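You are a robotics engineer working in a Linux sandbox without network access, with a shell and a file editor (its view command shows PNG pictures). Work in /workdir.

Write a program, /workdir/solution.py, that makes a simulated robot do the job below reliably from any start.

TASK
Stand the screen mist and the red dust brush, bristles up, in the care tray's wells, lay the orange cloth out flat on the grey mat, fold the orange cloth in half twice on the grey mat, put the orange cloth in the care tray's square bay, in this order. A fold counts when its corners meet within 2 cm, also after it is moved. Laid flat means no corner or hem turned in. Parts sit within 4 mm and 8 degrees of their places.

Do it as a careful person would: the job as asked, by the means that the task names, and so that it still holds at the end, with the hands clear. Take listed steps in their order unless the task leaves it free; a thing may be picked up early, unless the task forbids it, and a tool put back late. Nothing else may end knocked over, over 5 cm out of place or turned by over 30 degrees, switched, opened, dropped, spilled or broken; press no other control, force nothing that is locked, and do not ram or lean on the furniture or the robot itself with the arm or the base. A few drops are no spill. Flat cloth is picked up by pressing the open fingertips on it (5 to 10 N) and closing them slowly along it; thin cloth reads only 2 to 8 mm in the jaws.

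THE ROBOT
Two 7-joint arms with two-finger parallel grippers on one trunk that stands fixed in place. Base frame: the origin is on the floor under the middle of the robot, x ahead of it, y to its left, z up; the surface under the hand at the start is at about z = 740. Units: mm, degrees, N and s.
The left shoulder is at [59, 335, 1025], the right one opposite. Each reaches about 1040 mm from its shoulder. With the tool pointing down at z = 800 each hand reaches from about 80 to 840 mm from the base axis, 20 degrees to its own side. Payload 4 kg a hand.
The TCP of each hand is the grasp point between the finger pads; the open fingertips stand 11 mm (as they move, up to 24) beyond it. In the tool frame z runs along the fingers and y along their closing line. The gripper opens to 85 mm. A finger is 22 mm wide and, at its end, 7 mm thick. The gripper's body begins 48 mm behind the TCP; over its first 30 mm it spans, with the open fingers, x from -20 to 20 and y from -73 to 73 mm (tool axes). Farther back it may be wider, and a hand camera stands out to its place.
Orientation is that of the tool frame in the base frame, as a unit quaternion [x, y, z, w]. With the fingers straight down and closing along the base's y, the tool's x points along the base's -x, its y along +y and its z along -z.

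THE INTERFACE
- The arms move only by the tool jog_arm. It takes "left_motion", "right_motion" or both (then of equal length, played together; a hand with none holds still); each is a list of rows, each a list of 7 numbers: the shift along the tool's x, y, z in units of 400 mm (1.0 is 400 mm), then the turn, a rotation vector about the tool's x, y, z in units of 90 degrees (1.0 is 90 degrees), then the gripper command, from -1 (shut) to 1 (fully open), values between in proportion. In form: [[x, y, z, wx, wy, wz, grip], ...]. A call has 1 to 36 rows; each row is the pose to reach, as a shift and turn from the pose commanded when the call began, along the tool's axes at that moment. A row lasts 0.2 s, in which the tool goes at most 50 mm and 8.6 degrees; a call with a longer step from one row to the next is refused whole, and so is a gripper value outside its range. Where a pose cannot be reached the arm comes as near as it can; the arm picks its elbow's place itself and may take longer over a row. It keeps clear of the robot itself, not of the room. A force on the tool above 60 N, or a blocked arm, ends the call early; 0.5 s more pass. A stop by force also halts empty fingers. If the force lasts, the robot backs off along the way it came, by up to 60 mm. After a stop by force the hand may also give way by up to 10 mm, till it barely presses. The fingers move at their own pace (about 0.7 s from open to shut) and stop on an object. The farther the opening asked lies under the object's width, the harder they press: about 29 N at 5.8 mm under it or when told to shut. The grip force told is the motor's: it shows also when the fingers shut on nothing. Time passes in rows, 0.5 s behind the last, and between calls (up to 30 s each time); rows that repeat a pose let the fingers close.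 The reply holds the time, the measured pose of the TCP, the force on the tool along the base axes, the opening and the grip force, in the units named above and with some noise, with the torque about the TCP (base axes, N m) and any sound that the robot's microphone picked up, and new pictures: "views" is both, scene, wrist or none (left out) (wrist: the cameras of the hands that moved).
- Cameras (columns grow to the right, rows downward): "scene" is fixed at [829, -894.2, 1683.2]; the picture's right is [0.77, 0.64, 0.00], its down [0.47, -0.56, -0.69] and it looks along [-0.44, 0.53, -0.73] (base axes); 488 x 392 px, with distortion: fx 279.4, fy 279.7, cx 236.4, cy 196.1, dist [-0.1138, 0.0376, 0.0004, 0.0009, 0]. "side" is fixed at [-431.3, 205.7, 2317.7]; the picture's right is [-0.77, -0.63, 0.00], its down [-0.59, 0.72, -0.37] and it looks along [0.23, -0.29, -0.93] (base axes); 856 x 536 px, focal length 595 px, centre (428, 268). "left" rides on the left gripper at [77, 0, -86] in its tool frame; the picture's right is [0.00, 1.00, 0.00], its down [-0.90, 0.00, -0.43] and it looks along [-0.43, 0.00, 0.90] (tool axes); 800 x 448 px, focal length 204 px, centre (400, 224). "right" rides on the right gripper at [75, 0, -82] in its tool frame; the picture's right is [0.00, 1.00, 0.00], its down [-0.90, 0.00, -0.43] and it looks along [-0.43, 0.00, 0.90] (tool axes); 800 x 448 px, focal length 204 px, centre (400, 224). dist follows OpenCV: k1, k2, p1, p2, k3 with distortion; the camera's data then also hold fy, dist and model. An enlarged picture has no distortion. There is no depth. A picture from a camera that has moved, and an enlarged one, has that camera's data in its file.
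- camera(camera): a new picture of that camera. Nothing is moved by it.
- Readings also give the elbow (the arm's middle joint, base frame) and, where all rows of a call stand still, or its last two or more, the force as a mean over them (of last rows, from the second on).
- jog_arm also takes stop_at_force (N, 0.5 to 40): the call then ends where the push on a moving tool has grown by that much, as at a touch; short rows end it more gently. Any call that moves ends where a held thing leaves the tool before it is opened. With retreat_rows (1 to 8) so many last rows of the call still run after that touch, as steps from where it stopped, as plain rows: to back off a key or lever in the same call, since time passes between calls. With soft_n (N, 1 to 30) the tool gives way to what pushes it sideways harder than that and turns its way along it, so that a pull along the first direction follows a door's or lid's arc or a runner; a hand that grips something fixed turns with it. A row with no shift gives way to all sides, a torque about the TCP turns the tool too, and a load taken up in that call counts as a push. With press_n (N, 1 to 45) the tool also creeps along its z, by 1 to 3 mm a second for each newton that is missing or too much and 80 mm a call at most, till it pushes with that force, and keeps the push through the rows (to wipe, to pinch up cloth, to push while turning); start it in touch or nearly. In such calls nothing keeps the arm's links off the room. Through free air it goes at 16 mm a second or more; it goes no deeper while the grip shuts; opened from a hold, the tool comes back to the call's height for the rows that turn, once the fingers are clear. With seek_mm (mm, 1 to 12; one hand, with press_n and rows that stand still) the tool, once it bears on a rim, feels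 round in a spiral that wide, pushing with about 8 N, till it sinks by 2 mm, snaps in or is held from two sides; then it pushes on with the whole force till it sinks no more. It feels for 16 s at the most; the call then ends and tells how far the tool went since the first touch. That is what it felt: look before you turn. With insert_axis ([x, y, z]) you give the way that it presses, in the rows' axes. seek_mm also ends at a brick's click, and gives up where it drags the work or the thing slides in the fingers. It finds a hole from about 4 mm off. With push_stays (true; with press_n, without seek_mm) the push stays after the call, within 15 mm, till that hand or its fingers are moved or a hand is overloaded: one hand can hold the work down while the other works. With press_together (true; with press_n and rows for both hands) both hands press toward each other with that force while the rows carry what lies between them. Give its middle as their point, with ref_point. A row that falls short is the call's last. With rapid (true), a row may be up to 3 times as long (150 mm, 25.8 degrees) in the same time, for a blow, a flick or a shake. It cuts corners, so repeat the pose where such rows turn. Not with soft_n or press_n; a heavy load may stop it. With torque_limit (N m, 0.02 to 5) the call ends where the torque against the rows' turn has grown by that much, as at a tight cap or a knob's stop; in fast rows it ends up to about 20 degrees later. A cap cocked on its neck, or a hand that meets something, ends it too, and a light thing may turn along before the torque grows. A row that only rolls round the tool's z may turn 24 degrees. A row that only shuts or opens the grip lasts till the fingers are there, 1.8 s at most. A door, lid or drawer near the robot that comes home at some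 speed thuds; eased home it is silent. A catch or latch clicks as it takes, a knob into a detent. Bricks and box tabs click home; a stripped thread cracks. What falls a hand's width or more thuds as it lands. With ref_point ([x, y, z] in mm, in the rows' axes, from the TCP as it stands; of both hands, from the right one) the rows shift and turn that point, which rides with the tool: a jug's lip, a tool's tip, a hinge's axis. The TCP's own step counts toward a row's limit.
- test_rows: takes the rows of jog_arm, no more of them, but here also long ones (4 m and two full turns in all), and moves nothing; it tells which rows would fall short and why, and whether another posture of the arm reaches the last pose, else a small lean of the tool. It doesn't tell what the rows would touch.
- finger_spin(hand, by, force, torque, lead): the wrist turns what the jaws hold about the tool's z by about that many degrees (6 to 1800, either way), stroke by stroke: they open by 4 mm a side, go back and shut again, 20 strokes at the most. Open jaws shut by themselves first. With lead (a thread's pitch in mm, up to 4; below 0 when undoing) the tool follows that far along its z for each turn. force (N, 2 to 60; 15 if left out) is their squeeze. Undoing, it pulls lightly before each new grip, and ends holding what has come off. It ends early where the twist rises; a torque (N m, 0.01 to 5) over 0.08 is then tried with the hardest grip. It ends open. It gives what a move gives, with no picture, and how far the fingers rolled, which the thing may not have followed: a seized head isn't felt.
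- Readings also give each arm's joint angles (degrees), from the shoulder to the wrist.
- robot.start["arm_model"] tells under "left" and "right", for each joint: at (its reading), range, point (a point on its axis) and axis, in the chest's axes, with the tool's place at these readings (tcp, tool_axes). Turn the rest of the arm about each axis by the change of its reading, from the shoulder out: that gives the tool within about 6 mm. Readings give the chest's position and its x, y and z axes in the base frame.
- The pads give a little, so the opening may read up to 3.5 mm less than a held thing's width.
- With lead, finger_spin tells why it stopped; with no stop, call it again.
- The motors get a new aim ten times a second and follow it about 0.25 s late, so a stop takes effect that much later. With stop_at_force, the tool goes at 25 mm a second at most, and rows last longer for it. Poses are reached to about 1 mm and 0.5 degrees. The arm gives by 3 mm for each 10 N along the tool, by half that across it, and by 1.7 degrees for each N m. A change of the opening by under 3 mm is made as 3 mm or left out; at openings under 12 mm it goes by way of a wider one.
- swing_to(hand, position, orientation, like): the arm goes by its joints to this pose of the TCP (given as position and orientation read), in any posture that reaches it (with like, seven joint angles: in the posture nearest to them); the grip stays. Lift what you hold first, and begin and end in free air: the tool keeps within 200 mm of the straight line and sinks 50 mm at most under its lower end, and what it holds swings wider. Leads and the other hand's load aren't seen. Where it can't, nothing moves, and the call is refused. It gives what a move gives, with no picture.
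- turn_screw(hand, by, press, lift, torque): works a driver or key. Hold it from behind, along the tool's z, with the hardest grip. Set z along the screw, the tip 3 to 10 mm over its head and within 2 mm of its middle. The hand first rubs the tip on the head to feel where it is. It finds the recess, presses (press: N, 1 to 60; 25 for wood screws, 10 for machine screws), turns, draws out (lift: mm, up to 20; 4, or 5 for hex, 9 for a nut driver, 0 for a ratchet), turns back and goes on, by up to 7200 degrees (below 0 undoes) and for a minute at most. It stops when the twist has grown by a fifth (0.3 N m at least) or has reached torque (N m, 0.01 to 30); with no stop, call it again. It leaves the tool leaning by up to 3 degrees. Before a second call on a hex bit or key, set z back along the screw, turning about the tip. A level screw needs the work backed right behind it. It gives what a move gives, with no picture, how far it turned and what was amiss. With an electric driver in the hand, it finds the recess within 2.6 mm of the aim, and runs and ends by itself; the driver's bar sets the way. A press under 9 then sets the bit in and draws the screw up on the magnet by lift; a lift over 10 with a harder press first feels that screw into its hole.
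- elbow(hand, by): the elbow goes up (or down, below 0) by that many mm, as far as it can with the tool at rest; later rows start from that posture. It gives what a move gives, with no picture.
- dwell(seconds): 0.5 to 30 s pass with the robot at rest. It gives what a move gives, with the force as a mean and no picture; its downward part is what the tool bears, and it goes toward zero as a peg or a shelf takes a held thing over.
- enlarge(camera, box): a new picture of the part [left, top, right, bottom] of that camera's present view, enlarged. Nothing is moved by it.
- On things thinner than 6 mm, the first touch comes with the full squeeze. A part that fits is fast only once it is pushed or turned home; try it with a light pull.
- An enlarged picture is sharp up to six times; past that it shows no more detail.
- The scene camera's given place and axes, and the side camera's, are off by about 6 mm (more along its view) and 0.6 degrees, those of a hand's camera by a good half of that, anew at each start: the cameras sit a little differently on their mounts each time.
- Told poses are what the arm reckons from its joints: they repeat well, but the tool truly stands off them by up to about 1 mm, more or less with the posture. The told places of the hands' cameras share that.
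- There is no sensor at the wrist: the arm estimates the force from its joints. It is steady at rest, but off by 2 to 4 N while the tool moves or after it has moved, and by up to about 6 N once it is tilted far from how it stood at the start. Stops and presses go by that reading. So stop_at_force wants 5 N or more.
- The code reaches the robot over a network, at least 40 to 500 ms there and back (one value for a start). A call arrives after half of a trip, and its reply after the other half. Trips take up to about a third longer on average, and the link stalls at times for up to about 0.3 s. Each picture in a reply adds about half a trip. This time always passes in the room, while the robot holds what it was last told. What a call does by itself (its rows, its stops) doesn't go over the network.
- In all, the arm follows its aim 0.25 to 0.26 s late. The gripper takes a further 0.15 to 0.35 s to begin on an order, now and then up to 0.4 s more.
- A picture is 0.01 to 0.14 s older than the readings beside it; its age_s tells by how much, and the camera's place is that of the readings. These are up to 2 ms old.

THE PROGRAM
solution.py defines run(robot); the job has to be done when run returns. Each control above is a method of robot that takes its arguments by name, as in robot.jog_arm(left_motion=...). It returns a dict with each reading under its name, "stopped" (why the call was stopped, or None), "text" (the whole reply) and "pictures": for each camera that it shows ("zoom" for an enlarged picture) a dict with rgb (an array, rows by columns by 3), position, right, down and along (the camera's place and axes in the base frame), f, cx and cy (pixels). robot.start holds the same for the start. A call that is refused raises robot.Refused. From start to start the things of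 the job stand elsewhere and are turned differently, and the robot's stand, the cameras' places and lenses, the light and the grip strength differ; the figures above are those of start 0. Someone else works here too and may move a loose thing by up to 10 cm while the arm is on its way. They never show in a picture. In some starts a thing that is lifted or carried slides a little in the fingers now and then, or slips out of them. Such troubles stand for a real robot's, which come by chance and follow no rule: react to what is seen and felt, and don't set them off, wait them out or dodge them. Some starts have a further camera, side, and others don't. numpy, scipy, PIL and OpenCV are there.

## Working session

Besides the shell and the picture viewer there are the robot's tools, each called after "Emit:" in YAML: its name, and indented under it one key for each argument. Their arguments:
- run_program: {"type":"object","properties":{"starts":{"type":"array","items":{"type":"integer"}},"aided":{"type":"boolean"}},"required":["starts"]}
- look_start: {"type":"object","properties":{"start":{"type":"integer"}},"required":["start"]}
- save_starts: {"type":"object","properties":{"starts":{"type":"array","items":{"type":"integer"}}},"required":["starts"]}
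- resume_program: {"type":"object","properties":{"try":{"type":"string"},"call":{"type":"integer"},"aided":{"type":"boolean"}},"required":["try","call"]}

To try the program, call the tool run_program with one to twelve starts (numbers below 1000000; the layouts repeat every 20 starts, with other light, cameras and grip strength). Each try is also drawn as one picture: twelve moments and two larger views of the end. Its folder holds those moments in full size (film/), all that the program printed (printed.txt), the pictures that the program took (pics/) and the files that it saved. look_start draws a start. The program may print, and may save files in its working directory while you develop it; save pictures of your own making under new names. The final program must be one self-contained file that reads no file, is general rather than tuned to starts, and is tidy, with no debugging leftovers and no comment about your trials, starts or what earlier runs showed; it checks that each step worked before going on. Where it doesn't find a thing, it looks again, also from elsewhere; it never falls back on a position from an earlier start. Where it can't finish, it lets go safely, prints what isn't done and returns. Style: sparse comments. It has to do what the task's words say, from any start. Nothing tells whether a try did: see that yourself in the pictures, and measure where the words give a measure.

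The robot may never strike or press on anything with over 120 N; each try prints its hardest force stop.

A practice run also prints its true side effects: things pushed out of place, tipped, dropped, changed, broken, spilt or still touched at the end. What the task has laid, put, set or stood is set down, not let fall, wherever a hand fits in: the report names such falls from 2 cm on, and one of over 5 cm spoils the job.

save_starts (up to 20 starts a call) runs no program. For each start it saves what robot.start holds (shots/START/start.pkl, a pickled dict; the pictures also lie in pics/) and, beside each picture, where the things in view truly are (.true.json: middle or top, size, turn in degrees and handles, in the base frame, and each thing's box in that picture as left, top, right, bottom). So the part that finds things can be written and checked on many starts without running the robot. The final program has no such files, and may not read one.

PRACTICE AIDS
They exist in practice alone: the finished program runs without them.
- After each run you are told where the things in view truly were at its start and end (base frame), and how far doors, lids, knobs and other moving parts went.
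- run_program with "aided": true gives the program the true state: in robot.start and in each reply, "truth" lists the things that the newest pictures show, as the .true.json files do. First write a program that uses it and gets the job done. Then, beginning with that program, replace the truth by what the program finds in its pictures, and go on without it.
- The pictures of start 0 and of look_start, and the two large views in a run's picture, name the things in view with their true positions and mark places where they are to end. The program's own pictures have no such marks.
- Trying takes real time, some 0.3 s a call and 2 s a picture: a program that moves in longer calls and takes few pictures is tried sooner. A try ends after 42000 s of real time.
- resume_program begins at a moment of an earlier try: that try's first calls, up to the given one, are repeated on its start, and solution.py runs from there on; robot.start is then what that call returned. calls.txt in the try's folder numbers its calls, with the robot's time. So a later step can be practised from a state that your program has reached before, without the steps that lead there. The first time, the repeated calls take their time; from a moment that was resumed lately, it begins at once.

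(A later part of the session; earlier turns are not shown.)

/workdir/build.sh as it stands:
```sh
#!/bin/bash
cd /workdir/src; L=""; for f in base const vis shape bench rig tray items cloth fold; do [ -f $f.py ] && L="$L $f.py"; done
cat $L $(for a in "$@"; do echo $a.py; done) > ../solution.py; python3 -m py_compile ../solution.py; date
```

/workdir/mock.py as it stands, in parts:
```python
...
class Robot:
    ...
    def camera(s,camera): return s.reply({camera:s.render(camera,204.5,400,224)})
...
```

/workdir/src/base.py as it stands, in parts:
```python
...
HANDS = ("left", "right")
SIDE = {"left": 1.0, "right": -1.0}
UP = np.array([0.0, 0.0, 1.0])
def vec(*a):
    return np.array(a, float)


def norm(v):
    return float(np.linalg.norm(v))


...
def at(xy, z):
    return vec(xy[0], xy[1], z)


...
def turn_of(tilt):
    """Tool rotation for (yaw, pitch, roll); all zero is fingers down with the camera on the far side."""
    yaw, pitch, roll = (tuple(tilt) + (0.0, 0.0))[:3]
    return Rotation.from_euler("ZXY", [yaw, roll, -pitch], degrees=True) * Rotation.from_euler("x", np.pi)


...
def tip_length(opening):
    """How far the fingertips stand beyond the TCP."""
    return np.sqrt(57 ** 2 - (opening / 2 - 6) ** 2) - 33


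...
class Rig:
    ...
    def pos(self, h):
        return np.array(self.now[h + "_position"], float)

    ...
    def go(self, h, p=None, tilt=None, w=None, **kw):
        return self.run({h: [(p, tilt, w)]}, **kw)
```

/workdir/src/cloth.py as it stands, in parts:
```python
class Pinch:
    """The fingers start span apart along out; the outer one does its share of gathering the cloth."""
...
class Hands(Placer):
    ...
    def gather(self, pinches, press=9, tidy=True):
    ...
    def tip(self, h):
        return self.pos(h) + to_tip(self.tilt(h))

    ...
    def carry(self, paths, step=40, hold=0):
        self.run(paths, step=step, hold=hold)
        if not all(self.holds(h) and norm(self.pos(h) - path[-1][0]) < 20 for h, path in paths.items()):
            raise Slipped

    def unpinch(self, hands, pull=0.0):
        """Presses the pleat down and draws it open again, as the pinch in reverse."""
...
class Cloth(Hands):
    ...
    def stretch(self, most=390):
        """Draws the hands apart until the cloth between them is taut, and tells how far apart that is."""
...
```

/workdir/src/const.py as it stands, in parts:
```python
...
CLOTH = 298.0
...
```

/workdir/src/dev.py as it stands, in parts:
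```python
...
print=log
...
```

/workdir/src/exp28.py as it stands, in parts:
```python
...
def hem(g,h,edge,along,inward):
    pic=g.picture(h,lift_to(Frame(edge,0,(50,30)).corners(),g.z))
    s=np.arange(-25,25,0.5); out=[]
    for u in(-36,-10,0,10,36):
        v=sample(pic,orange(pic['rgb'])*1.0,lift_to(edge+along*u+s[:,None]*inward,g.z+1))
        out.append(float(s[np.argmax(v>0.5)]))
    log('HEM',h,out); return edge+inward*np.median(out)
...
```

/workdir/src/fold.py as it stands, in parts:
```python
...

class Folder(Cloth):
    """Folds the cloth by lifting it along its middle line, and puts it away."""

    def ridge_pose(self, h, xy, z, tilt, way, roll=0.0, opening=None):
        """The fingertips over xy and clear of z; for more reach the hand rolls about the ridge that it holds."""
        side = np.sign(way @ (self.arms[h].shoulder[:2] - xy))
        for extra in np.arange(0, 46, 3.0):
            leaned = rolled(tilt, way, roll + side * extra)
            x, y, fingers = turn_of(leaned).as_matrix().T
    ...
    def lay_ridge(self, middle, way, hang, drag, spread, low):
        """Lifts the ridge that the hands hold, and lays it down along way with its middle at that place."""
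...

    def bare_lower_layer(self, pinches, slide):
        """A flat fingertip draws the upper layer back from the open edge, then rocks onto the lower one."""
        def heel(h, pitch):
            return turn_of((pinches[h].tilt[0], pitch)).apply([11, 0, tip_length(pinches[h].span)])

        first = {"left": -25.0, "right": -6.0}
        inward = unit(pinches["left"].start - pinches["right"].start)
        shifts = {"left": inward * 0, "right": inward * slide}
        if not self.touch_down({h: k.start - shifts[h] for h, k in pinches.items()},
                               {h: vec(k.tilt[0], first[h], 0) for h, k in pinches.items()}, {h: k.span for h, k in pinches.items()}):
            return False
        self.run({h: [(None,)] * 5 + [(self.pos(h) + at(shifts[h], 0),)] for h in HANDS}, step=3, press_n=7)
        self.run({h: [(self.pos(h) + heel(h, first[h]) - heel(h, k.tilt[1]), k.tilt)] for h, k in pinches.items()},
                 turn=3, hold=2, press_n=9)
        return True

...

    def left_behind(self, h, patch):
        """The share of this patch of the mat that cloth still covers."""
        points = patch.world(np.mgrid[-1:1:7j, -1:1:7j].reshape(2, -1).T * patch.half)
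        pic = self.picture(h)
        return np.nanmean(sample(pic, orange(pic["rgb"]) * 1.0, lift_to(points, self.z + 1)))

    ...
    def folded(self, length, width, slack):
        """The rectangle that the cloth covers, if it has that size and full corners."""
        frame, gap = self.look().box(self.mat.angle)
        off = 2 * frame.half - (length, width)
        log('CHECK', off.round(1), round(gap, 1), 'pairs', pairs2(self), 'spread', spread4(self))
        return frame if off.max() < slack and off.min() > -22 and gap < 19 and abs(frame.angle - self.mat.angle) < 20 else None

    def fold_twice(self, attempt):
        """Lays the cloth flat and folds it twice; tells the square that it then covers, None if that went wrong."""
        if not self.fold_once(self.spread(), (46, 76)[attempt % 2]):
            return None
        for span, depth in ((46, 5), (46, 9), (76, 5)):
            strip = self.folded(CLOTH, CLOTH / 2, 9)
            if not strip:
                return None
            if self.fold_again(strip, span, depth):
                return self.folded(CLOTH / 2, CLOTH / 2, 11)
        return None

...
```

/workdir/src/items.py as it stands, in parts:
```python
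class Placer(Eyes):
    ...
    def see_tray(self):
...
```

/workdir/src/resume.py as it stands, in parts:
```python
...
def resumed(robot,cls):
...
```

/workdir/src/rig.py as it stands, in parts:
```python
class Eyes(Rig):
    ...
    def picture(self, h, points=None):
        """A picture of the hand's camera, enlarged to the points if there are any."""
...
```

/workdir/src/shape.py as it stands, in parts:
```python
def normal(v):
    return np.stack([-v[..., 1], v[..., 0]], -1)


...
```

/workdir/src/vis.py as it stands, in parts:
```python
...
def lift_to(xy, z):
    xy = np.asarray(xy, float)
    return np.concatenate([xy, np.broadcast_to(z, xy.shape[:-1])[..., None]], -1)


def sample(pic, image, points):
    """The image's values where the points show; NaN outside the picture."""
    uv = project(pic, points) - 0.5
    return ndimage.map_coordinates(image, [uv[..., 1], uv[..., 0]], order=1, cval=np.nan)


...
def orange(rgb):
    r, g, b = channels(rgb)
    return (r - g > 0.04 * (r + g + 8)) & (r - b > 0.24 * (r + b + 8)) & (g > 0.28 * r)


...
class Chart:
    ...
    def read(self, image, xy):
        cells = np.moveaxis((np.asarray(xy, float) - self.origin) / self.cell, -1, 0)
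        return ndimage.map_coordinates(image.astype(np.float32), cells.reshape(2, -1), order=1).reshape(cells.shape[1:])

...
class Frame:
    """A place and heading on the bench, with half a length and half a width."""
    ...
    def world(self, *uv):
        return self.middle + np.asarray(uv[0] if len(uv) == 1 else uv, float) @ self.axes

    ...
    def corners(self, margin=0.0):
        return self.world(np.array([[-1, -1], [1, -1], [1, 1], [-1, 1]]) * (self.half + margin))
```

```bash
cd /workdir; cat src/cloth.py
```

```text
class Pinch:
    """The fingers start span apart along out; the outer one does its share of gathering the cloth."""

    def __init__(self, middle, out, span, share=0.5, tilt=None):
        self.start, self.out, self.span, self.share = np.array(middle[:2], float), unit(out), span, share
        self.end, self.tilt = self.middle(0), tilt

    @classmethod
    def at_hem(cls, outer, inward, span):
        """The outer fingertip stands on outer, and the inner one stays where it is."""
        return cls(outer + unit(inward) * (span / 2 + 3.5), -inward, span, 1.0)

    @classmethod
    def at_corner(cls, corner, span):
        return [cls.at_hem(corner.tip + corner.inward * 7, corner.inward, span)] + [
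            cls.at_hem(corner.tip + corner.legs[leg] * 3 + corner.legs[1 - leg] * 9, corner.legs[leg], span) for leg in (0, 1)]

    @classmethod
    def at_side(cls, sight, corner, other, span):
        """Best closed along the side that leads off from the line to the other hand: then no cloth overhangs the fingers."""
        inward = unit(other - corner.tip)
        down = normal(inward) * np.sign(normal(inward) @ (sight.line.mean(0) - corner.tip))
        leg = corner.legs[1 - corner.leg_to(other)[0]]
        way = toward(heading(down) + np.clip(wrap(heading(leg) - heading(down)), -45, 45))
        steps = np.arange(-25.0, 120)
        for inset in (10, 16, 22, 28):
            line = corner.tip + unit(inward - way * (inward @ way)) * inset + steps[:, None] * way
            covered = np.flatnonzero(sight.covers(line))
            if len(covered) > span + 12:
                return [cls.at_hem(line[covered[0]] + way * 5, way, span)] + cls.at_corner(corner, span)[:1]
        return cls.at_corner(corner, span)

    def middle(self, opening):
        return self.start - self.out * (self.span - opening) * (self.share - 0.5)

    def footprint(self):
        return self.start + np.linspace(-0.55, 0.4, 20)[:, None] * self.span * self.out


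class Hands(Placer):
    """Pinches, carries and lets go of cloth."""

    def __init__(self, robot):
        super().__init__(robot)
        self.grips = {}

    def aim(self, h, pinch):
        """Gives the pinch a tilt for this hand; tells whether the hand reaches it and stays clear of the tray."""
        away = heading(pinch.start - self.arms[h].shoulder[:2])
        pinch.tilt = self.level_tilt(h, [pinch.start, pinch.end], away + wrap(heading(pinch.out) + 90 - away, 180))
        jaws = pinch.start + np.array([[-1], [1]]) * pinch.out * (pinch.span / 2 + 18)
        return pinch.tilt is not None and self.tray.outside(jaws).min() > 16

    def best_pinch(self, h, sight, pinches):
        """The cost and the pinch on the smoothest cloth that the hand reaches well; earlier ones are preferred."""
        costs = [(min(sight.roughness(k.footprint()), 4) / 2 + k.tilt[1] / 20 + 0.8 * (i > 0), k)
                 for i, k in enumerate(pinches) if self.aim(h, k)]
        return min(costs, key=lambda item: item[0], default=(np.inf, None))

    def clash(self, pinches):
        """Whether the two hands or their cameras would come too near to each other."""
        if len(pinches) < 2:
            return False
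        left, right = (at(pinches[h].end, 0) + turn_of(pinches[h].tilt).apply([[0, 0, -110], [77, 0, -110], [0, 0, -300]])
                       for h in HANDS)
        return (np.linalg.norm(left[:, None] - right, axis=2) < np.array([[150, 100, 0], [100, 75, 0], [0, 0, 170]])).any()

    def grips_now(self):
        return {h: Pinch(self.tip(h), k.out, k.span, tilt=self.tilt(h)) for h, k in self.grips.items()}

    def touch_down(self, places, tilts, openings, clear=90):
        """Brings the parted fingertips down to just over the places."""
        def pose(h, height):
            return at(places[h], self.z + height) - to_tip(tilts[h], openings[h]), tilts[h], openings[h]

        def over(h):
            p = pose(h, clear)[0]
            return p, self.lean_to_reach(h, p, tilts[h], spare=5), openings[h]

        if (self.run({h: [over(h), pose(h, 50)] for h in places})
                and self.run({h: [pose(h, 18), pose(h, 4)] for h in places}, step=25)):
            return True
        self.rise(places)
        return False

    def pinch(self, pinches, press=9, tidy=True):
        """Presses the open fingertips on the cloth and closes them along it; tells whether all hands hold it."""
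        if not self.touch_down({h: k.start for h, k in pinches.items()}, {h: k.tilt for h, k in pinches.items()},
                               {h: k.span for h, k in pinches.items()}):
            return False
        self.run({h: [(None,)] for h in pinches}, hold=4, press_n=press)
        return self.gather(pinches, press, tidy)

    def gather(self, pinches, press=9, tidy=True):
        for _ in range(5):
            wide = {h: min(self.width(h), k.span) for h, k in pinches.items()}
            shares = np.linspace(1, 0, int(max(wide.values()) / 6) + 2)[1:]
            if self.run({h: [(self.pos(h) + at(k.middle(w) - k.middle(wide[h]), 0), None, w) for w in shares * wide[h]]
                         for h, k in pinches.items()}, hold=3, press_n=press):
                break
        for h, k in pinches.items():
            self.grips[h] = k
        self.run({h: [(self.pos(h) + UP * 20,)] for h in pinches}, step=10, hold=1)
        if all(self.holds(h) for h in pinches):
            return True
        self.unpinch(pinches) if tidy else self.let_go(pinches)
        return False

    def holds(self, h):
        return self.width(h) > 0.6

    def tip(self, h):
        return self.pos(h) + to_tip(self.tilt(h))

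    def tip_pose(self, h, u, v, height, yaw, pitch=0.0):
        """The pose that has the shut fingertips over this place of the mat."""
        tip = at(self.mat.world(u, v), self.z + height)
        tilt = self.reachable(h, tip + UP * 24, yaw, pitch)
        return tip - to_tip(tilt), tilt

    def lifted(self, h, height):
        tip = at(self.tip(h), self.z + height)
        tilt = self.lean_to_reach(h, tip + UP * 24, self.tilt(h))
        return tip - to_tip(tilt), tilt

    def carry(self, paths, step=40, hold=0):
        self.run(paths, step=step, hold=hold)
        if not all(self.holds(h) and norm(self.pos(h) - path[-1][0]) < 20 for h, path in paths.items()):
            raise Slipped

    def unpinch(self, hands, pull=0.0):
        """Presses the pleat down and draws it open again, as the pinch in reverse."""
        self.run({h: [(self.pos(h) - UP * (self.tip(h)[2] - self.z - 3),)] for h in hands}, step=10)
        self.run({h: [(None,)] for h in hands}, hold=3, press_n=5)
        paths = {}
        for h in hands:
            k = self.grips.pop(h)
            out = at(toward(heading(k.out) + self.tilt(h)[0] - k.tilt[0]), 0)
            paths[h] = [(self.pos(h) + out * w * (k.share - 0.5), None, w) for w in np.linspace(0, k.span + 5, 10)[1:]]
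            paths[h] += [(paths[h][-1][0] + out * s,) for s in np.arange(6, pull + 1, 6)]
        self.run(paths, hold=1, press_n=5)
        self.run({h: [(self.pos(h) + UP * 30,)] for h in hands}, step=15)

    def let_go(self, hands):
        """Opens the hands where they are, low over the bench, and lifts them off."""
        self.run({h: [(None, None, 50)] for h in hands}, hold=3)
        self.rise(hands)
        for h in hands:
            self.grips.pop(h, None)

    def recover(self):
        """After a slip, trails what still hangs from the hands onto the mat and lets go."""
        held = [h for h in self.grips if self.holds(h)]
        free = [h for h in HANDS if h not in held]
        if free:
            self.rise(free, 200)
            self.run({h: [(*self.rest_pose(h), 85)] for h in free})
        if held:
            paths = {}
            for h in held:
                u, v = self.mat.local(self.tip(h))
                drop = self.tip(h)[2] - self.z
                u = np.clip(u + np.sign(-u) * drop * 0.7, -120, 100) if len(held) > 1 else np.clip(u, -100, 60)
                v = np.clip(v + (len(held) == 1) * SIDE[h] * drop * 0.7, -220, 160)
                paths[h] = [self.tip_pose(h, u, v, 14, self.tilt(h)[0])]
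            self.run(paths, step=32)
            self.let_go(held)
        self.grips = {}

    def look(self):
        """Shows the cloth to the cameras of the hands that are free."""
        hands = [h for h in HANDS if h not in self.grips]
        paths = {}
        for h in hands:
            p = at(self.mat.world(-90, 165 * SIDE[h] - (25 if len(hands) > 1 else 105 * SIDE[h])), self.z + 320)
            low = at(self.pos(h), max(self.pos(h)[2], self.z + 130))
            paths[h] = [(low, self.lean_to_reach(h, low, self.tilt(h))), (p, self.reachable(h, p, self.mat.angle, 8), 85)]
        self.run(paths, hold=1)
        area = lift_to(Frame(self.mat.world(-15, -90), self.mat.angle, (225, 340)).corners(), self.z)
        chart = Chart(self.mat.world(0, -90), vec(300, 440), self.z + 1)
        return Sight([self.picture(h, area) for h in hands], chart, [self.tip(h) for h in self.grips])


class Cloth(Hands):
    """Lays the cloth out flat."""

    def stretch(self, most=390):
        """Draws the hands apart until the cloth between them is taut, and tells how far apart that is."""
        across = self.tip("left") - self.tip("right")
        more = unit(across) * max(most - norm(across), 6) / 2
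        self.run({h: [(self.pos(h) + SIDE[h] * more,)] for h in HANDS}, step=2, stop_at_force=5)
        if not all(self.holds(h) for h in HANDS):
            raise Slipped
        return norm(self.tip("left") - self.tip("right"))

    def lay_away(self):
        """Lifts the cloth between both hands and lays it down away from the robot; tells where they then hold it."""
        across = self.tip("left")[:2] - self.tip("right")[:2]
        turn = wrap(self.mat.angle + 90 - heading(across))
        yaws = {h: np.clip(self.tilt(h)[0] + turn, -100, 100) for h in HANDS}

        def poses(width, *places):
            shift = min(0.0, 150 - width / 2)
            return {h: [self.tip_pose(h, u, shift + SIDE[h] * width / 2, z, yaws[h]) for u, z in places] for h in HANDS}

        high = poses(max(norm(across), 190), (-90, 315), (-150, 315))
        self.carry({h: [self.lifted(h, 170)] + high[h] for h in HANDS}, hold=1)
        width = self.stretch() - 8
        hang = 265 if width < 300 else 215
        end = np.clip(750 - self.mat.middle[0], hang - 180, 115)
        self.carry(poses(width, (end - hang, hang), (end - 50, 50), (end, 14)), step=32)
        return [self.tip(h)[:2] for h in HANDS]

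    def pinch_best(self, h, sight, options, misses):
        """Options are costs with the pinches that could serve; after some misses the second best gets its turn."""
        ranked = [(cost + more, pinch) for cost, pinches in options for more, pinch in [self.best_pinch(h, sight, pinches)]]
        ranked = [pinch for cost, pinch in sorted(ranked, key=lambda item: item[0])
                  if cost < np.inf and not self.clash({**self.grips_now(), h: pinch})]
        return bool(ranked) and self.pinch({h: ranked[min(misses // 2 % 2, len(ranked) - 1)]}, tidy=False)

    def turn_over(self):
        """Lays the held cloth down. If it lies doubled, the right hand changes to a free corner and it is laid down again."""
        spent = self.lay_away()
        self.let_go(["right"])
        for misses in range(2):
            sight = self.look()
            if any(cost < 3.5 and not (a.near(spent) or b.near(spent)) for cost, a, b in sight.pairs(spent)):
                break
            options = [(sight.side_cost(c.tip, spent[0]) + c.cost / 2, Pinch.at_side(sight, c, spent[0], SPANS[misses]))
                       for c in sight.corners if not c.near(spent)]
            if self.pinch_best("right", sight, options, misses):
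                spent = self.lay_away()
                break
        self.let_go(list(self.grips))
        return spent

    def trail(self):
        """Hangs the cloth from the right hand and trails it across the mat."""
        lane, yaw = np.clip(600 - self.mat.middle[0], -100, -40), np.clip(self.tilt("right")[0], -45, 60)
        path = [self.lifted("right", 200)] + [self.tip_pose("right", lane, v, z, yaw) for v, z in ((0, 420), (110, 410))]
        self.carry({"right": path}, hold=2)
        self.carry({"right": [self.tip_pose("right", lane, v, z, yaw)
                              for v, z in ((70, 350), (-175, 80), (-245, 18), (-270, 9))]}, step=32)

    def open_up(self, sight, misses):
        """From a heap to a cloth that has hung from both hands; tells where they let go, None after a miss."""
        def ends(sight, anchor, scale, misses):
            return [(c.cost - norm(c.tip - anchor) / scale, Pinch.at_corner(c, SPANS[misses % 3])) for c in sight.corners]

        aside = at(self.mat.world(-120, 400), self.z + 360)
        self.go("left", aside, self.reachable("left", aside, 0))
        if not self.pinch_best("right", sight, ends(sight, sight.line.mean(0), 60, misses), misses):
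            return None
        self.trail()
        for misses in range(4):
            sight = self.look()
            if self.pinch_best("left", sight, ends(sight, self.tip("right")[:2], 35, misses), misses):
                return self.turn_over()
        self.let_go(["right"])
        return []

    def lay_flat(self, span):
        """Lifts the cloth by its near corners and lays it flat toward the robot."""
        hang = CLOTH - span - 8
        end = self.centre() - CLOTH / 2 + span + 30
        yaws = {h: self.mat.angle + 90 * np.sign(self.tilt(h)[0]) for h in HANDS}

        def poses(width, *places):
            return {h: [self.tip_pose(h, u, SIDE[h] * width / 2, z, yaws[h]) for u, z in places] for h in HANDS}

        high = poses(norm(self.tip("left") - self.tip("right")), (-60, hang + 55))
        self.carry({h: [self.lifted(h, 110)] + high[h] for h in HANDS})
        width = self.stretch() - 8
        self.carry(poses(width, (end + hang + 70, hang + 35)), hold=2)
        self.carry(poses(width, (end + hang + 45, hang - 5), (end + 40, 55), (end - 12, 34), (end - 4, 14), (end, 3)), step=28)
        self.unpinch(HANDS, 12)

    def turn_out(self, sight, spent, misses):
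        """Lays the cloth out by two of its corners; tells where it was left untidy, None after a miss."""
        span, ranked = SPANS[misses % 3], []
        for cost, left, right in sight.pairs(spent)[:5]:
            best = {h: self.best_pinch(h, sight, Pinch.at_side(sight, c, other.tip, span))
                    for h, c, other in (("left", left, right), ("right", right, left))}
            cost += sum(more for more, _ in best.values()) / 2
            if cost < np.inf and not self.clash({h: k for h, (_, k) in best.items()}):
                ranked.append((cost, free_hem(left, right), {h: k for h, (_, k) in best.items()}))
        if not ranked:
            return self.open_up(sight, misses)
        _, free, pinches = sorted(ranked, key=lambda item: item[0])[min(misses // 2 % 2, len(ranked) - 1)]
        if not self.pinch(pinches, tidy=False):
            return None
        if free and all(k.out @ self.mat.axes[0] < -0.5 for k in pinches.values()):
            self.lay_flat(span)
            return []
        return self.turn_over()

    def tug(self, sight, end, pull):
        """Draws the corners of the near (-1) or far (1) hem apart and away from the cloth's middle."""
        square = sight.box(self.mat.angle)[0]
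        out = square.axes[0] * end
        tips = {h: sight.tip_toward(out + square.axes[1] * SIDE[h]) for h in HANDS}
        across, slack = unit(tips["left"] - tips["right"]), np.clip(CLOTH - norm(tips["left"] - tips["right"]), 0, 50)
        starts = {h: tips[h] - out * 11 - across * SIDE[h] * 20 for h in HANDS}
        moves = {h: out * pull + across * SIDE[h] * (slack / 2 + 1) for h in HANDS}
        tilts = {h: self.level_tilt(h, [starts[h], starts[h] + moves[h]], square.angle) for h in HANDS}
        if all(tilt is not None for tilt in tilts.values()) and self.touch_down(starts, tilts, dict.fromkeys(HANDS, 20), 60):
            self.run({h: [(None,)] * 4 + [(self.pos(h) + at(moves[h], 0),)] for h in HANDS}, step=5, press_n=6)
            self.run({h: [(self.pos(h) + UP * 45,)] for h in HANDS}, step=25)

    def smooth(self, sight):
        """Draws the rucks out by the near corners, then by the far ones, and so brings the cloth to its place."""
        for end, beyond in ((-1, 12), (1, 0)):
            square = sight.box(self.mat.angle)[0]
            hem = end * self.mat.local(square.middle)[0] + square.half[0]
            self.tug(sight, end, np.clip(end * self.centre() + CLOTH / 2 + beyond - hem, CLOTH - 2 * square.half[0] + 8, 70))
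            sight = self.look()
        return sight

    def centre(self):
        """Where along the mat the cloth's middle is to lie: nearer to the robot on a far mat."""
        return float(np.clip(650 - self.mat.middle[0], -24, 0))

    def flat(self, sight):
        """Whether the cloth lies on the mat at its full size, with no corner or hem turned in."""
        square, gap = sight.box(self.mat.angle)
        return (square.half.min() > CLOTH / 2 - 4.5 and gap < 10 and sight.area > 3.84 * square.half.prod()
                and self.mat.outside(sight.line).max() < 0 and abs(square.angle - self.mat.angle) < 15)

    def spread(self):
        """Works on the cloth until it lies flat, and tells the square that it covers."""
        misses, spent = 0, []
        for _ in range(ROUNDS):
            sight = self.look()
            for _ in range(2):
                square, gap = sight.box(self.mat.angle)
                if (self.flat(sight) or spent or sight.open < 0.76 or gap > 60 or square.half.min() < 120
                        or abs(square.angle - self.mat.angle) > 15):
                    break
                before, sight = sight, self.smooth(sight)
                if sight.open < before.open + 0.015:
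                    break
            if self.flat(sight):
                return sight.box(self.mat.angle)[0]
            try:
                done = self.turn_out(sight, spent, misses) if sight.open > 0.3 else self.open_up(sight, misses)
            except Slipped:
                self.recover()
                done = []
            misses, spent = (misses + 1, spent) if done is None else (0, done)
        raise GiveUp("the cloth does not lie flat")
```

```bash
cd /workdir; cat src/base.py src/const.py src/rig.py src/dev.py
```

```text
import cv2
import numpy as np
from scipy import ndimage, optimize
from scipy.spatial.transform import Rotation

HANDS = ("left", "right")
SIDE = {"left": 1.0, "right": -1.0}
UP = np.array([0.0, 0.0, 1.0])


def vec(*a):
    return np.array(a, float)


def norm(v):
    return float(np.linalg.norm(v))


def unit(v):
    return np.asarray(v, float) / max(norm(v), 1e-9)


def at(xy, z):
    return vec(xy[0], xy[1], z)


def heading(v):
    return float(np.degrees(np.arctan2(v[1], v[0])))


def toward(angle):
    return vec(np.cos(np.radians(angle)), np.sin(np.radians(angle)))


def wrap(angle, period=360.0):
    return (angle + period / 2) % period - period / 2


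def turn_of(tilt):
    """Tool rotation for (yaw, pitch, roll); all zero is fingers down with the camera on the far side."""
    yaw, pitch, roll = (tuple(tilt) + (0.0, 0.0))[:3]
    return Rotation.from_euler("ZXY", [yaw, roll, -pitch], degrees=True) * Rotation.from_euler("x", np.pi)


def tilt_of(rotation):
    yaw, roll, pitch = (rotation * Rotation.from_euler("x", np.pi)).as_euler("ZXY", degrees=True)
    return vec(yaw, -pitch, roll)


def tip_length(opening):
    """How far the fingertips stand beyond the TCP."""
    return np.sqrt(57 ** 2 - (opening / 2 - 6) ** 2) - 33


def to_tip(tilt, opening=0.0):
    """From the TCP to the lowest edge of the fingertips."""
    x, _, z = turn_of(tilt).as_matrix().T
    return z * tip_length(opening) - x * 11 * np.clip(x[2] * 10, -1, 1)


class Arm:
    """Kinematics of one arm, from the model that the robot gives."""

    def __init__(self, start, hand):
        model = start["arm_model"][hand]
        chest, axes = np.array(start["chest position"]), np.array(start["chest axes"])
        self.zero = np.array(model["at"])
        self.range = np.array(model["range"])
        self.points = np.array(model["point"]) @ axes + chest
        self.axes = np.array(model["axis"]) @ axes
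        self.tcp = np.array(model["tcp"]) @ axes + chest
        self.tool = (np.array(model["tool_axes"]) @ axes).T
        self.shoulder = self.points[1]
        self.length = norm(self.points[3] - self.points[1]) + norm(self.points[5] - self.points[3])
        self.hand_length = norm(self.tcp - self.points[5])
        self.home = vec(0, 25, 0, 90, 0, 65, 0)

    def forward(self, joints):
        p, tool = self.tcp, self.tool
        turns = Rotation.from_rotvec(self.axes * (joints - self.zero)[:, None], degrees=True).as_matrix()
        for point, turn in zip(self.points[::-1], turns[::-1]):
            p, tool = point + turn @ (p - point), turn @ tool
        return p, tool

    def posture(self, p, tilt):
        """Joint angles near the home posture for a pose, and the miss in mm."""
        goal = turn_of(tilt).as_matrix()

        def miss(q):
            tcp, tool = self.forward(q)
            return np.r_[tcp - p, 200 * (tool - goal).ravel(), 0.02 * (q - self.home)]

        fit = optimize.least_squares(miss, self.home, bounds=(self.range[:, 0] + 2, self.range[:, 1] - 2), max_nfev=40)
        return fit.x, norm(fit.fun[:12])

    def slack(self, p, tilt):
        """How much farther the arm could stretch at this pose."""
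        return self.length - norm(p - turn_of(tilt).apply([0, 0, self.hand_length]) - self.shoulder)


class Rig:
    """Moves the hands to poses in the base frame and keeps the newest readings."""

    def __init__(self, robot):
        self.robot = robot
        self.now = dict(robot.start)
        self.arms = {h: Arm(robot.start, h) for h in HANDS}
        self.opening = {h: 0.0 if self.now[h + "_grip_force"] > 5 else min(85.0, self.width(h)) for h in HANDS}

    def call(self, name, **kw):
        reply = getattr(self.robot, name)(**kw)
        self.now.update(reply)
        return reply

    def pos(self, h):
        return np.array(self.now[h + "_position"], float)

    def rot(self, h):
        return Rotation.from_quat(self.now[h + "_orientation"])

    def tilt(self, h):
        yaw, pitch, roll = tilt_of(self.rot(h))
        return vec(wrap(yaw + 45 * SIDE[h]) - 45 * SIDE[h], pitch, roll)

    def width(self, h):
        return self.now[h + "_grip_width"]

    def force(self, h):
        return np.array(self.now[h + "_contact_force"], float)

    def swing(self, h, p, tilt):
        joints, _ = self.arms[h].posture(p, tilt)
        try:
            self.call("swing_to", hand=h, position=p.tolist(), orientation=turn_of(tilt).as_quat().tolist(),
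                      like=joints.tolist())
        except self.robot.Refused:
            return False
        return norm(self.pos(h) - p) < 20

    def plan(self, paths, step, turn):
        """Cuts paths of (position, tilt, opening) into rows that the hands play together; None keeps a value."""
        last = {h: (self.pos(h), self.tilt(h), self.opening[h]) for h in paths}
        out = {h: [] for h in paths}
        for i in range(max(len(path) for path in paths.values())):
            goal, count = {}, 1
            for h, path in paths.items():
                p, tilt, w = (tuple(path[min(i, len(path) - 1)]) + (None, None))[:3]
                p = last[h][0] if p is None else p
                tilt = last[h][1] if tilt is None else np.r_[tilt, 0, 0][:3]
                goal[h] = (p, tilt, last[h][2] if w is None else w)
                change = np.abs(tilt - last[h][1])
                count = max(count, norm(p - last[h][0]) / step, (np.hypot(*change[:2]) + change[2]) / turn)
            shares = np.linspace(0, 1, int(np.ceil(count)) + 1)[1:]
            for h in paths:
                (p0, t0, _), (p1, t1, w) = last[h], goal[h]
                out[h] += [(p0 + (p1 - p0) * s, t0 + (t1 - t0) * s, w) for s in shares]
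            last = goal
        return out

    def run(self, paths, step=48.0, turn=8.2, hold=0, **kw):
        """Plays the paths; tells whether every hand got to the end of its own."""
        plan = {h: rows + rows[-1:] * hold for h, rows in self.plan(paths, step, turn).items()}
        for i in range(0, len(next(iter(plan.values()))), 36):
            motions = {}
            for h, rows in plan.items():
                p0, back = self.pos(h), self.rot(h).inv()
                motions[h + "_motion"] = [np.r_[back.apply(p - p0) / 400,
                                                (back * turn_of(tilt)).as_rotvec(degrees=True) / 90,
                                                np.clip(w / 42.5 - 1, -1, 1)].tolist()
                                          for p, tilt, w in rows[i:i + 36]]
            try:
                reply = self.call("jog_arm", **motions, **kw)
            except self.robot.Refused:
                return False
            arrived = not reply["stopped"]
            for h, rows in plan.items():
                p, tilt, self.opening[h] = rows[i:i + 36][-1]
                off = np.degrees((self.rot(h).inv() * turn_of(tilt)).magnitude())
                arrived &= "press_n" in kw or (norm(self.pos(h) - p) < 8 and off < 4)
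            if not arrived:
                return False
        return True

    def go(self, h, p=None, tilt=None, w=None, **kw):
        return self.run({h: [(p, tilt, w)]}, **kw)


BENCH_Z = 740.0
MAT_HALF = vec(190, 200)
TRAY_HALF = vec(131, 100)
RIM, FLOOR, DIVIDER, BAY = 30.0, 4.0, 68.0, -31.0
CLOTH = 298.0
SPANS = (51.0, 66.0, 80.0)
ROUNDS, ATTEMPTS = 24, 5


class GiveUp(Exception):
    pass


class Slipped(Exception):
    pass


class Eyes(Rig):
    """The rig with its hand cameras, calibrated on the mat."""

    def __init__(self, robot):
        super().__init__(robot)
        self.fixes = {h: np.zeros(6) for h in HANDS}
        self.z = BENCH_Z
        self.mat = self.tray = None

    def raw_picture(self, h):
        return self.call("camera", camera=h)["pictures"][h]

    def picture(self, h, points=None):
        """A picture of the hand's camera, enlarged to the points if there are any."""
        if points is None:
            return remounted(self.raw_picture(h), self.fixes[h])
        first = self.robot.start["pictures"][h]
        carry = self.rot(h) * Rotation.from_quat(self.robot.start[h + "_orientation"]).inv()
        camera = dict(first, **{k: carry.apply(np.array(first[k])) for k in ("right", "down", "along")})
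        camera["position"] = self.pos(h) + carry.apply(first["position"] - self.robot.start[h + "_position"])
        uv, size = project(camera, points), np.array(first["rgb"].shape[1::-1])
        low = np.clip(uv.min(0), 0, size - 40)
        box = np.r_[low, np.clip(uv.max(0), low + 40, size)].astype(int).tolist()
        return remounted(self.call("enlarge", camera=h, box=box)["pictures"]["zoom"], self.fixes[h])

    def rest_pose(self, h):
        return vec(470, 260 * SIDE[h], 1070), (0, 12)

    def lean_to_reach(self, h, p, tilt, spare=18.0):
        """The tilt, leaned away from the shoulder just enough to reach p without folding the wrist too far."""
        arm = self.arms[h]
        away = toward(heading(p - arm.shoulder))
        for extra in np.arange(0, 75, 2.0):
            turn = Rotation.from_rotvec(at((away[1], -away[0]), 0) * extra, degrees=True) * turn_of(tilt)
            fingers = turn.apply([0, 0, 1])
            wrist = p - fingers * arm.hand_length - arm.shoulder
            rise = np.degrees(np.arcsin(wrist[2] / norm(wrist)))
            bend = np.degrees(np.arccos(min(1.0, norm(wrist) / arm.length))) * 1.15
            lean = np.degrees(np.arctan2(fingers[:2] @ away, -fingers[2]))
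            if arm.length - norm(wrist) > spare and rise - bend - lean < 15:
                break
        leaned = tilt_of(turn)
        leaned[0] = tilt[0] + wrap(leaned[0] - tilt[0])
        return leaned

    def reachable(self, h, p, yaw, pitch=0.0, spare=18.0):
        return self.lean_to_reach(h, p, (yaw, pitch, 0), spare)

    def level_tilt(self, h, places, yaw, height=50):
        """Both fingertips level, and the hand pitched as far as it needs to reach the places; None if it can't."""
        for pitch in np.arange(0, 41, 2.0):
            if all(self.arms[h].slack(at(p, self.z + height) - to_tip((yaw, pitch)), (yaw, pitch)) > 9 for p in places):
                return vec(yaw, pitch, 0)
        return None

    def rise(self, hands, height=120):
        paths = {}
        for h in hands:
            p = at(self.pos(h), max(self.pos(h)[2], self.z + height))
            paths[h] = [(p, self.lean_to_reach(h, p, self.tilt(h)))]
        self.run(paths)

    def survey(self):
        """Brings both arms to their working posture, finds the mat and calibrates the cameras on it."""
        for h in HANDS:
            p, tilt = self.rest_pose(h)
            if not self.swing(h, p, tilt):
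                self.go(h, p, self.tilt(h))
                self.swing(h, p + vec(40, 60 * SIDE[h], 40), tilt)
        views = []
        for shift in (vec(0, 0, 0), vec(130, 0, 30), vec(30, 200, 60), vec(30, -200, 60)):
            self.run({h: [(self.rest_pose(h)[0] + shift, (0, 12), 85)] for h in HANDS})
            views += [(h, self.raw_picture(h)) for h in HANDS]
            self.mat = find_mat([pic for _, pic in views], self.z)
            if self.mat:
                break
        else:
            raise GiveUp("the grey mat was not found")
        for back, out, height, yaw, pitch in ((40, 200, 210, -70, 5), (90, 190, 190, 0, 35), (90, 150, 240, 60, 0)):
            paths = {}
            for h in HANDS:
                p = at(self.mat.world(-back, out * SIDE[h]), self.z + height)
                p[0] = max(p[0], 420 + 2 * pitch)
                paths[h] = [(p, self.reachable(h, p, yaw * SIDE[h], pitch))]
            self.run(paths, hold=1)
            views += [(h, self.raw_picture(h)) for h in HANDS]
        self.mat, self.z, self.fixes = fit_mounts(views, self.mat, self.z)

import time as _time, pickle as _pickle
T0=_time.time()
def log(*a):
    with open('log.txt','a') as f: f.write(' '.join(str(x) for x in a)+'\n')
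print=log
def thing(g,name='orange cloth'):
    for t in g.now.get('truth') or []:
        if t['name'] == name:
            return t
def ints(v): return np.round(np.array(v,float)).astype(int).tolist()
_N=[0]; WHAT=['orange cloth']
_call=Rig.call
def _logged(self,name,**kw):
    import sys
    f=sys._getframe(1); st=[]
    while f and len(st)<8:
        st.append(f.f_code.co_name); f=f.f_back
    st=[s for s in st if s not in('run','go','picture','raw_picture','<listcomp>','<dictcomp>','<module>','_run_code','_run_module_as_main','wrapped')] or ['run']
    try:
        r=_call(self,name,**kw)
    except self.robot.Refused as e:
        log('   REFUSED',name,'/'.join(st[:2]),e); raise
    _N[0]+=1
    s=f"#{_N[0]} {r.get('time_s')}s/{_time.time()-T0:.0f} {name[:4]} {'<'.join(st[:2])}"
    if name not in('camera','enlarge'):
        for h in HANDS:
            if h+'_motion' in kw or kw.get('hand')==h:
                s+=f" | {h[0]} {ints(self.pos(h))} {ints(self.tilt(h))} w{self.width(h)} F{ints(self.force(h))}"
                if 'press_n' in kw and h+'_ft_torque' in self.now: s+=' T%.2f r%.1f'%(self.rot(h).inv().apply(self.now[h+'_ft_torque'])[0],self.tilt(h)[2])
    t=thing(self,WHAT[0])
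    if t and 'own_corners' not in t: s+=f" I{ints(t['centre'])} t{t['tilt']}"
    elif t and (name!='jog_arm' or getattr(self,'mat',None) is not None): s+=f" C{ints(t['own_corners'])} {t['lies_open']}"
    if r.get('stopped'): s+=' STOP '+r['stopped'][:70]
    for l in r.get('text','').split('\n'):
        if 'reach' in l or 'sound' in l or 'heard' in l: s+=' !! '+l[:150]
    log(s.replace(', ',','))
    for c,pic in (r.get('pictures') or {}).items():
        h=kw.get('camera',c)
        d=dict(pic); d['rgb']=cv2.imencode('.png',pic['rgb'][:,:,::-1])[1]; d['hand']=h
        d['fix']=getattr(self,'fixes',{}).get(h); d['z']=getattr(self,'z',740)
        m=getattr(self,'mat',None); d['mat']=None if m is None else (m.middle,m.angle,m.half)
        d['now']={k:v for k,v in self.now.items() if k not in('pictures','text')}
        _pickle.dump(d,open(f"k{_N[0]:03d}_{st[0]}_{h[0]}.pkl",'wb'))
    return r
Rig.call=_logged

_LP=[[496.5, 220.5, 982.7], [423.0, 181.3, 1081.8], [492.5, 230.8, 1057.7], [421.0, 185.7, 1076.3], [485.5, 396.7, 1055.6], [537.0, 272.3, 976.4], [422.7, 181.4, 1084.9], [482.7, 249.8, 1027.5], [474.1, 265.2, 1056.4], [541.6, 315.7, 978.0], [489.2, 355.9, 1081.4], [511.3, 363.3, 1003.5], [493.0, 328.9, 1016.8], [483.8, 247.8, 1065.2], [469.6, 272.5, 1011.9], [501.0, 319.5, 1053.9], [517.4, 165.9, 1002.7], [485.1, 245.6, 1035.5], [482.4, 250.6, 1047.6], [525.1, 509.6, 1039.6]]
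def start_index(robot):
    return int(np.argmin(np.linalg.norm(np.array(_LP)-np.array(robot.start['left_position']),axis=1)))
```

```bash
cd /workdir; cat src/shape.py | sed -n 1,102p | grep -nE "def |class " ; grep -n "def tip_toward" -A10 src/shape.py; grep -n "def box" -A14 src/shape.py
python3 - <<'E'
s=open('src/fold.py').read()
a=s.index('    def bare_lower_layer'); b=s.index('    def left_behind')
new='''    def hem(self, h, edge, inward, places=(-36, -10, 0, 10, 36)):
        """Where the cloth begins near that edge, from close by."""
        pic = self.picture(h, lift_to(Frame(edge, 0, (50, 30)).corners(), self.z))
        mask, steps = orange(pic["rgb"]) * 1.0, np.arange(-25, 25, 0.5)
        lines = [sample(pic, mask, lift_to(edge + normal(inward) * u + steps[:, None] * inward, self.z + 1)) > 0.5 for u in places]
        found = [steps[np.argmax(line)] for line in lines if line.any()]
        return edge + inward * (np.median(found) if found else 0.0)

    def bare_lower_layer(self, strip, span, depth):
        """The flat fingertips draw the upper layer back from the open edge, then rock onto the lower one."""
        across, edge = strip.axes[1], strip.world(0, -strip.half[1])
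        flat, rocked = vec(strip.angle - 90, 2, 0), vec(strip.angle - 90, -22, 0)
        self.go("right", at(edge - across * 8, self.z + 20) - to_heel(flat, span), flat, hold=1)
        edge = self.hem("right", edge, across)
        self.go("right", at(edge - across * 8, self.z + 4) - to_heel(flat, span), step=12)
        self.run({"right": [(None,)] * 5 + [(self.pos("right") + at(across, 0) * (8 + depth),)]}, step=3, press_n=6, hold=1)
        self.go("right", self.pos("right") + to_heel(flat, span) - to_heel(rocked, span), rocked, turn=4, hold=1, press_n=8)
        return Pinch(edge + across * depth, strip.axes[0], span, tilt=rocked)

    def lean_on_crease(self, strip, span):
        """Sets the fingertips beside the crease, so that their slanted faces bear on it."""
        across, crease, tilt = strip.axes[1], strip.world(0, strip.half[1]), vec(strip.angle + 90, -14, 0)
        self.run({"left": [(at(crease + across * out, self.z + up) - to_heel(tilt, span),) for out, up in ((20, 80), (0, 20))]}, hold=1)
        start = self.hem("left", crease, -across) + across * 4
        self.go("left", at(start, self.z + 4) - to_heel(tilt, span), step=12)
        return Pinch(start, strip.axes[0], span, tilt=tilt)

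    def fold_again(self, strip, span, depth):
        """Lifts the doubled cloth across its middle and lays it down toward the robot."""
        across = strip.axes[1]
        self.run({"left": [(at(strip.world(0, strip.half[1] + 150), self.z + 200), vec(strip.angle + 90, -14, 0), span)],
                  "right": [(at(strip.world(0, -strip.half[1] - 20), self.z + 120), vec(strip.angle - 90, 2, 0), span)]})
        pinches = {"right": self.bare_lower_layer(strip, span, depth), "left": self.lean_on_crease(strip, span)}
        self.run({h: [(None,)] for h in HANDS}, hold=4, press_n=7)
        if not self.gather(pinches, 7):
            return False
        self.stretch(norm(self.tip("left") - self.tip("right")) + 16)
        self.carry({h: [(self.pos(h) + UP * 35 - at(across, 0) * SIDE[h],)] for h in HANDS}, step=15)
        if self.left_behind("right", Frame(pinches["right"].start + across * 30, strip.angle, (4, 6))) > 0.5:
            self.unpinch(HANDS)
            return False
        middle = self.mat.world(np.clip(520 - self.mat.middle[0], -130, 0), 0)
        self.lay_ridge(middle, -self.mat.axes[0], strip.half[0] - span / 2 + 3, 85, 0, 13)
        return True

'''
s=s[:a]+new+s[b:]
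s=s.replace('''class Folder(Cloth):''','''def to_heel(tilt, opening):
    """From the TCP to the fingertips' edge that is farthest from the camera."""
    return turn_of(tilt).apply([11, 0, tip_length(opening)])


class Folder(Cloth):''')
s=s.replace("((46, 5), (46, 9), (76, 5))","((46, 5.5), (46, 9), (76, 5.5))")
open('src/fold.py','w').write(s)
E
cat > src/exp29.py <<'E'

def run(robot):
    g=resumed(robot,Folder)
    strip=Frame((517.5,8),1.3,(149.8,74)) if '61' in g.name else g.folded(CLOTH,CLOTH/2,9)
    if g.fold_again(strip,46,5.5): g.folded(CLOTH/2,CLOTH/2,11)
    g.see_tray()
E
./build.sh dev resume blog exp29 guard; grep -n "x\b" /dev/null; python3 -c "
exec(open('src/base.py').read().split('class Arm')[0]); print(turn_of((-90,2,0)).apply([11,0,0]), turn_of((0,0,0)).apply([11,0,0]))"
```

```text
3:def normal(v):
7:def angle_from(u, v):
12:def line_through(points):
20:def crossing(p, u, q, v):
24:class Corner:
27:    def __init__(self, sight, index):
39:    def near(self, places):
42:    def leg_to(self, xy):
48:class Sight:
51:    def __init__(self, pics, chart, hidden=()):
68:    def walk(self, index, way, first, last):
71:    def roughness(self, points):
76:    def covers(self, points):
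79:    def side_cost(self, p, q):
84:    def pairs(self, spent):
90:    def tip_toward(self, way):
93:    def box(self, near):
99:def free_hem(a, b):
90:    def tip_toward(self, way):
91-        return self.line[np.argmax(self.line @ way)]
92-
93-    def box(self, near):
94-        """The rectangle round the cloth, and how far the cloth falls short of its worst corner."""
95-        frame = Frame.around(self.line, near)
96-        return frame, max(np.linalg.norm(self.line - p, axis=1).min() for p in frame.corners())
97-
98-
99-def free_hem(a, b):
100-    """Whether both corners lie free, a side's length apart, and face each other."""
93:    def box(self, near):
94-        """The rectangle round the cloth, and how far the cloth falls short of its worst corner."""
95-        frame = Frame.around(self.line, near)
96-        return frame, max(np.linalg.norm(self.line - p, axis=1).min() for p in frame.corners())
97-
98-
99-def free_hem(a, b):
100-    """Whether both corners lie free, a side's length apart, and face each other."""
101-    return (max(a.doubt, b.doubt) < 1.4 and 235 < norm(a.tip - b.tip) < 320
102-            and max(a.leg_to(b.tip)[1], b.leg_to(a.tip)[1]) < 27 and a.leg_to(b.tip)[0] != b.leg_to(a.tip)[0])
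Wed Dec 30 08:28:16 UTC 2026
[ 1.85482597e-15 -1.09932991e+01  3.83894464e-01] [11.  0.  0.]
```

```bash
cd /workdir; sed -i 's/edge that is farthest from the camera/edge on the side of the camera/' src/fold.py; ./build.sh dev resume blog exp29 guard; cat mkresume.py
```

```text
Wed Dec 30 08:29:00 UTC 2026
"""usage: mkresume.py try:call ...  -> src/resume.py with what a resumed program lacks"""
import sys,pickle,base64,zlib,re,glob,numpy as np
out=[]
for a in sys.argv[1:]:
    t,c=a.split(':'); k=int(re.search(r'start(\d+)',t)[1])
    st=None
    for f in (f'runs/{t}/start.pkl',f'shots/{k}/start.pkl'):
        try: st=pickle.load(open(f,'rb')); break
        except FileNotFoundError: pass
    st={n:v for n,v in st.items() if n not in('text','truth')}
    st['pictures']={h:dict(st['pictures'][h],rgb=np.zeros((448,800,3),np.uint8)) for h in('left','right')}
    fixes={};mat=None;z=740
    for f in sorted(glob.glob(f'runs/{t}/k*.pkl')):
        d=pickle.load(open(f,'rb')); fixes[d['hand']]=d['fix']; mat=d['mat']; z=d['z']
    out.append(dict(name=a,start=st,fixes=fixes,mat=mat,z=z))
blob=base64.b64encode(zlib.compress(pickle.dumps(out))).decode()
open('src/resume.py','w').write(f'''
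import base64 as _b64, zlib as _zlib
_STATES=_pickle.loads(_zlib.decompress(_b64.b64decode("{blob}")))
def resumed(robot,cls):
    now=dict(robot.start)
    log('resume keys',[k for k in now])
    T={{t['name']:t for t in now.get('truth') or []}}
    def miss(s):
        d=norm(np.array(s['start']['chest position'])-now['chest position'])+100*norm(np.array(s['start']['chest axes'])-now['chest axes']) if 'chest position' in now else 0
        return d+(norm(np.array(T['grey mat']['top'][:2])-s['mat'][0]) if 'grey mat' in T else 0)
    s=min(_STATES,key=miss); log('resumed',s['name'])
    class Proxy:
        start=s['start']
        def __getattr__(self,n): return getattr(robot,n)
    g=cls(Proxy()); g.now.update(now); g.fixes=s['fixes']; g.mat=Frame(*s['mat']); g.z=s['z']; g.name=s['name']
    g.opening={{h:0.0 if g.width(h)<12 else min(85.0,g.width(h)) for h in HANDS}}
    return g
''')
```

Emit:
resume_program:
  try: "052_start61"
  call: 131
  aided: true

```text
start 61: the program ran to its end; ended at 304 s after 19 calls; force stops 0; side effects: none; picture: runs/060_start61/film.png
truly, at the start (base frame, mm): screen mist middle [346.0, 287.0, 785.0], turned -65.0 degrees; red dust brush middle [365.0, 223.0, 768.0], turned 102.0 degrees; orange cloth middle [401.0, -263.0, 764.0], its own corners [[405.0, -269.0, 740.0], [388.0, -363.0, 741.0], [408.0, -234.0, 778.0], [436.0, -170.0, 741.0]], 23% lying open; grey mat top [518.0, 5.0, 740.0], turned -90.0 degrees; care tray's square bay top [507.0, 315.0, 744.0], turned -90.0 degrees; care tray middle [538.0, 315.0, 755.0], turned -90.0 degrees; white charging lead middle [617.0, -360.0, 742.0]
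truly, at the end (base frame, mm): screen mist middle [637.0, 373.0, 789.0], turned -65.0 degrees; red dust brush middle [637.0, 256.0, 772.0], turned 102.0 degrees; orange cloth middle [518.0, 2.0, 743.0], its own corners [[648.0, -74.0, 743.0], [394.0, -75.0, 743.0], [392.0, -76.0, 741.0], [643.0, -75.0, 742.0]], 47% lying open; grey mat top [518.0, 5.0, 740.0], turned -90.0 degrees; care tray's square bay top [507.0, 315.0, 744.0], turned -90.0 degrees; care tray middle [538.0, 315.0, 755.0], turned -90.0 degrees; white charging lead middle [617.0, -360.0, 742.0]; small flat plug middle [716.0, -334.0, 744.0], turned -90.0 degrees; wide plug middle [717.0, -386.0, 744.0], turned -90.0 degrees; black charging lead middle [618.0, -484.0, 742.0]; silver phone middle [851.0, -355.0, 772.0], turned -90.0 degrees
```

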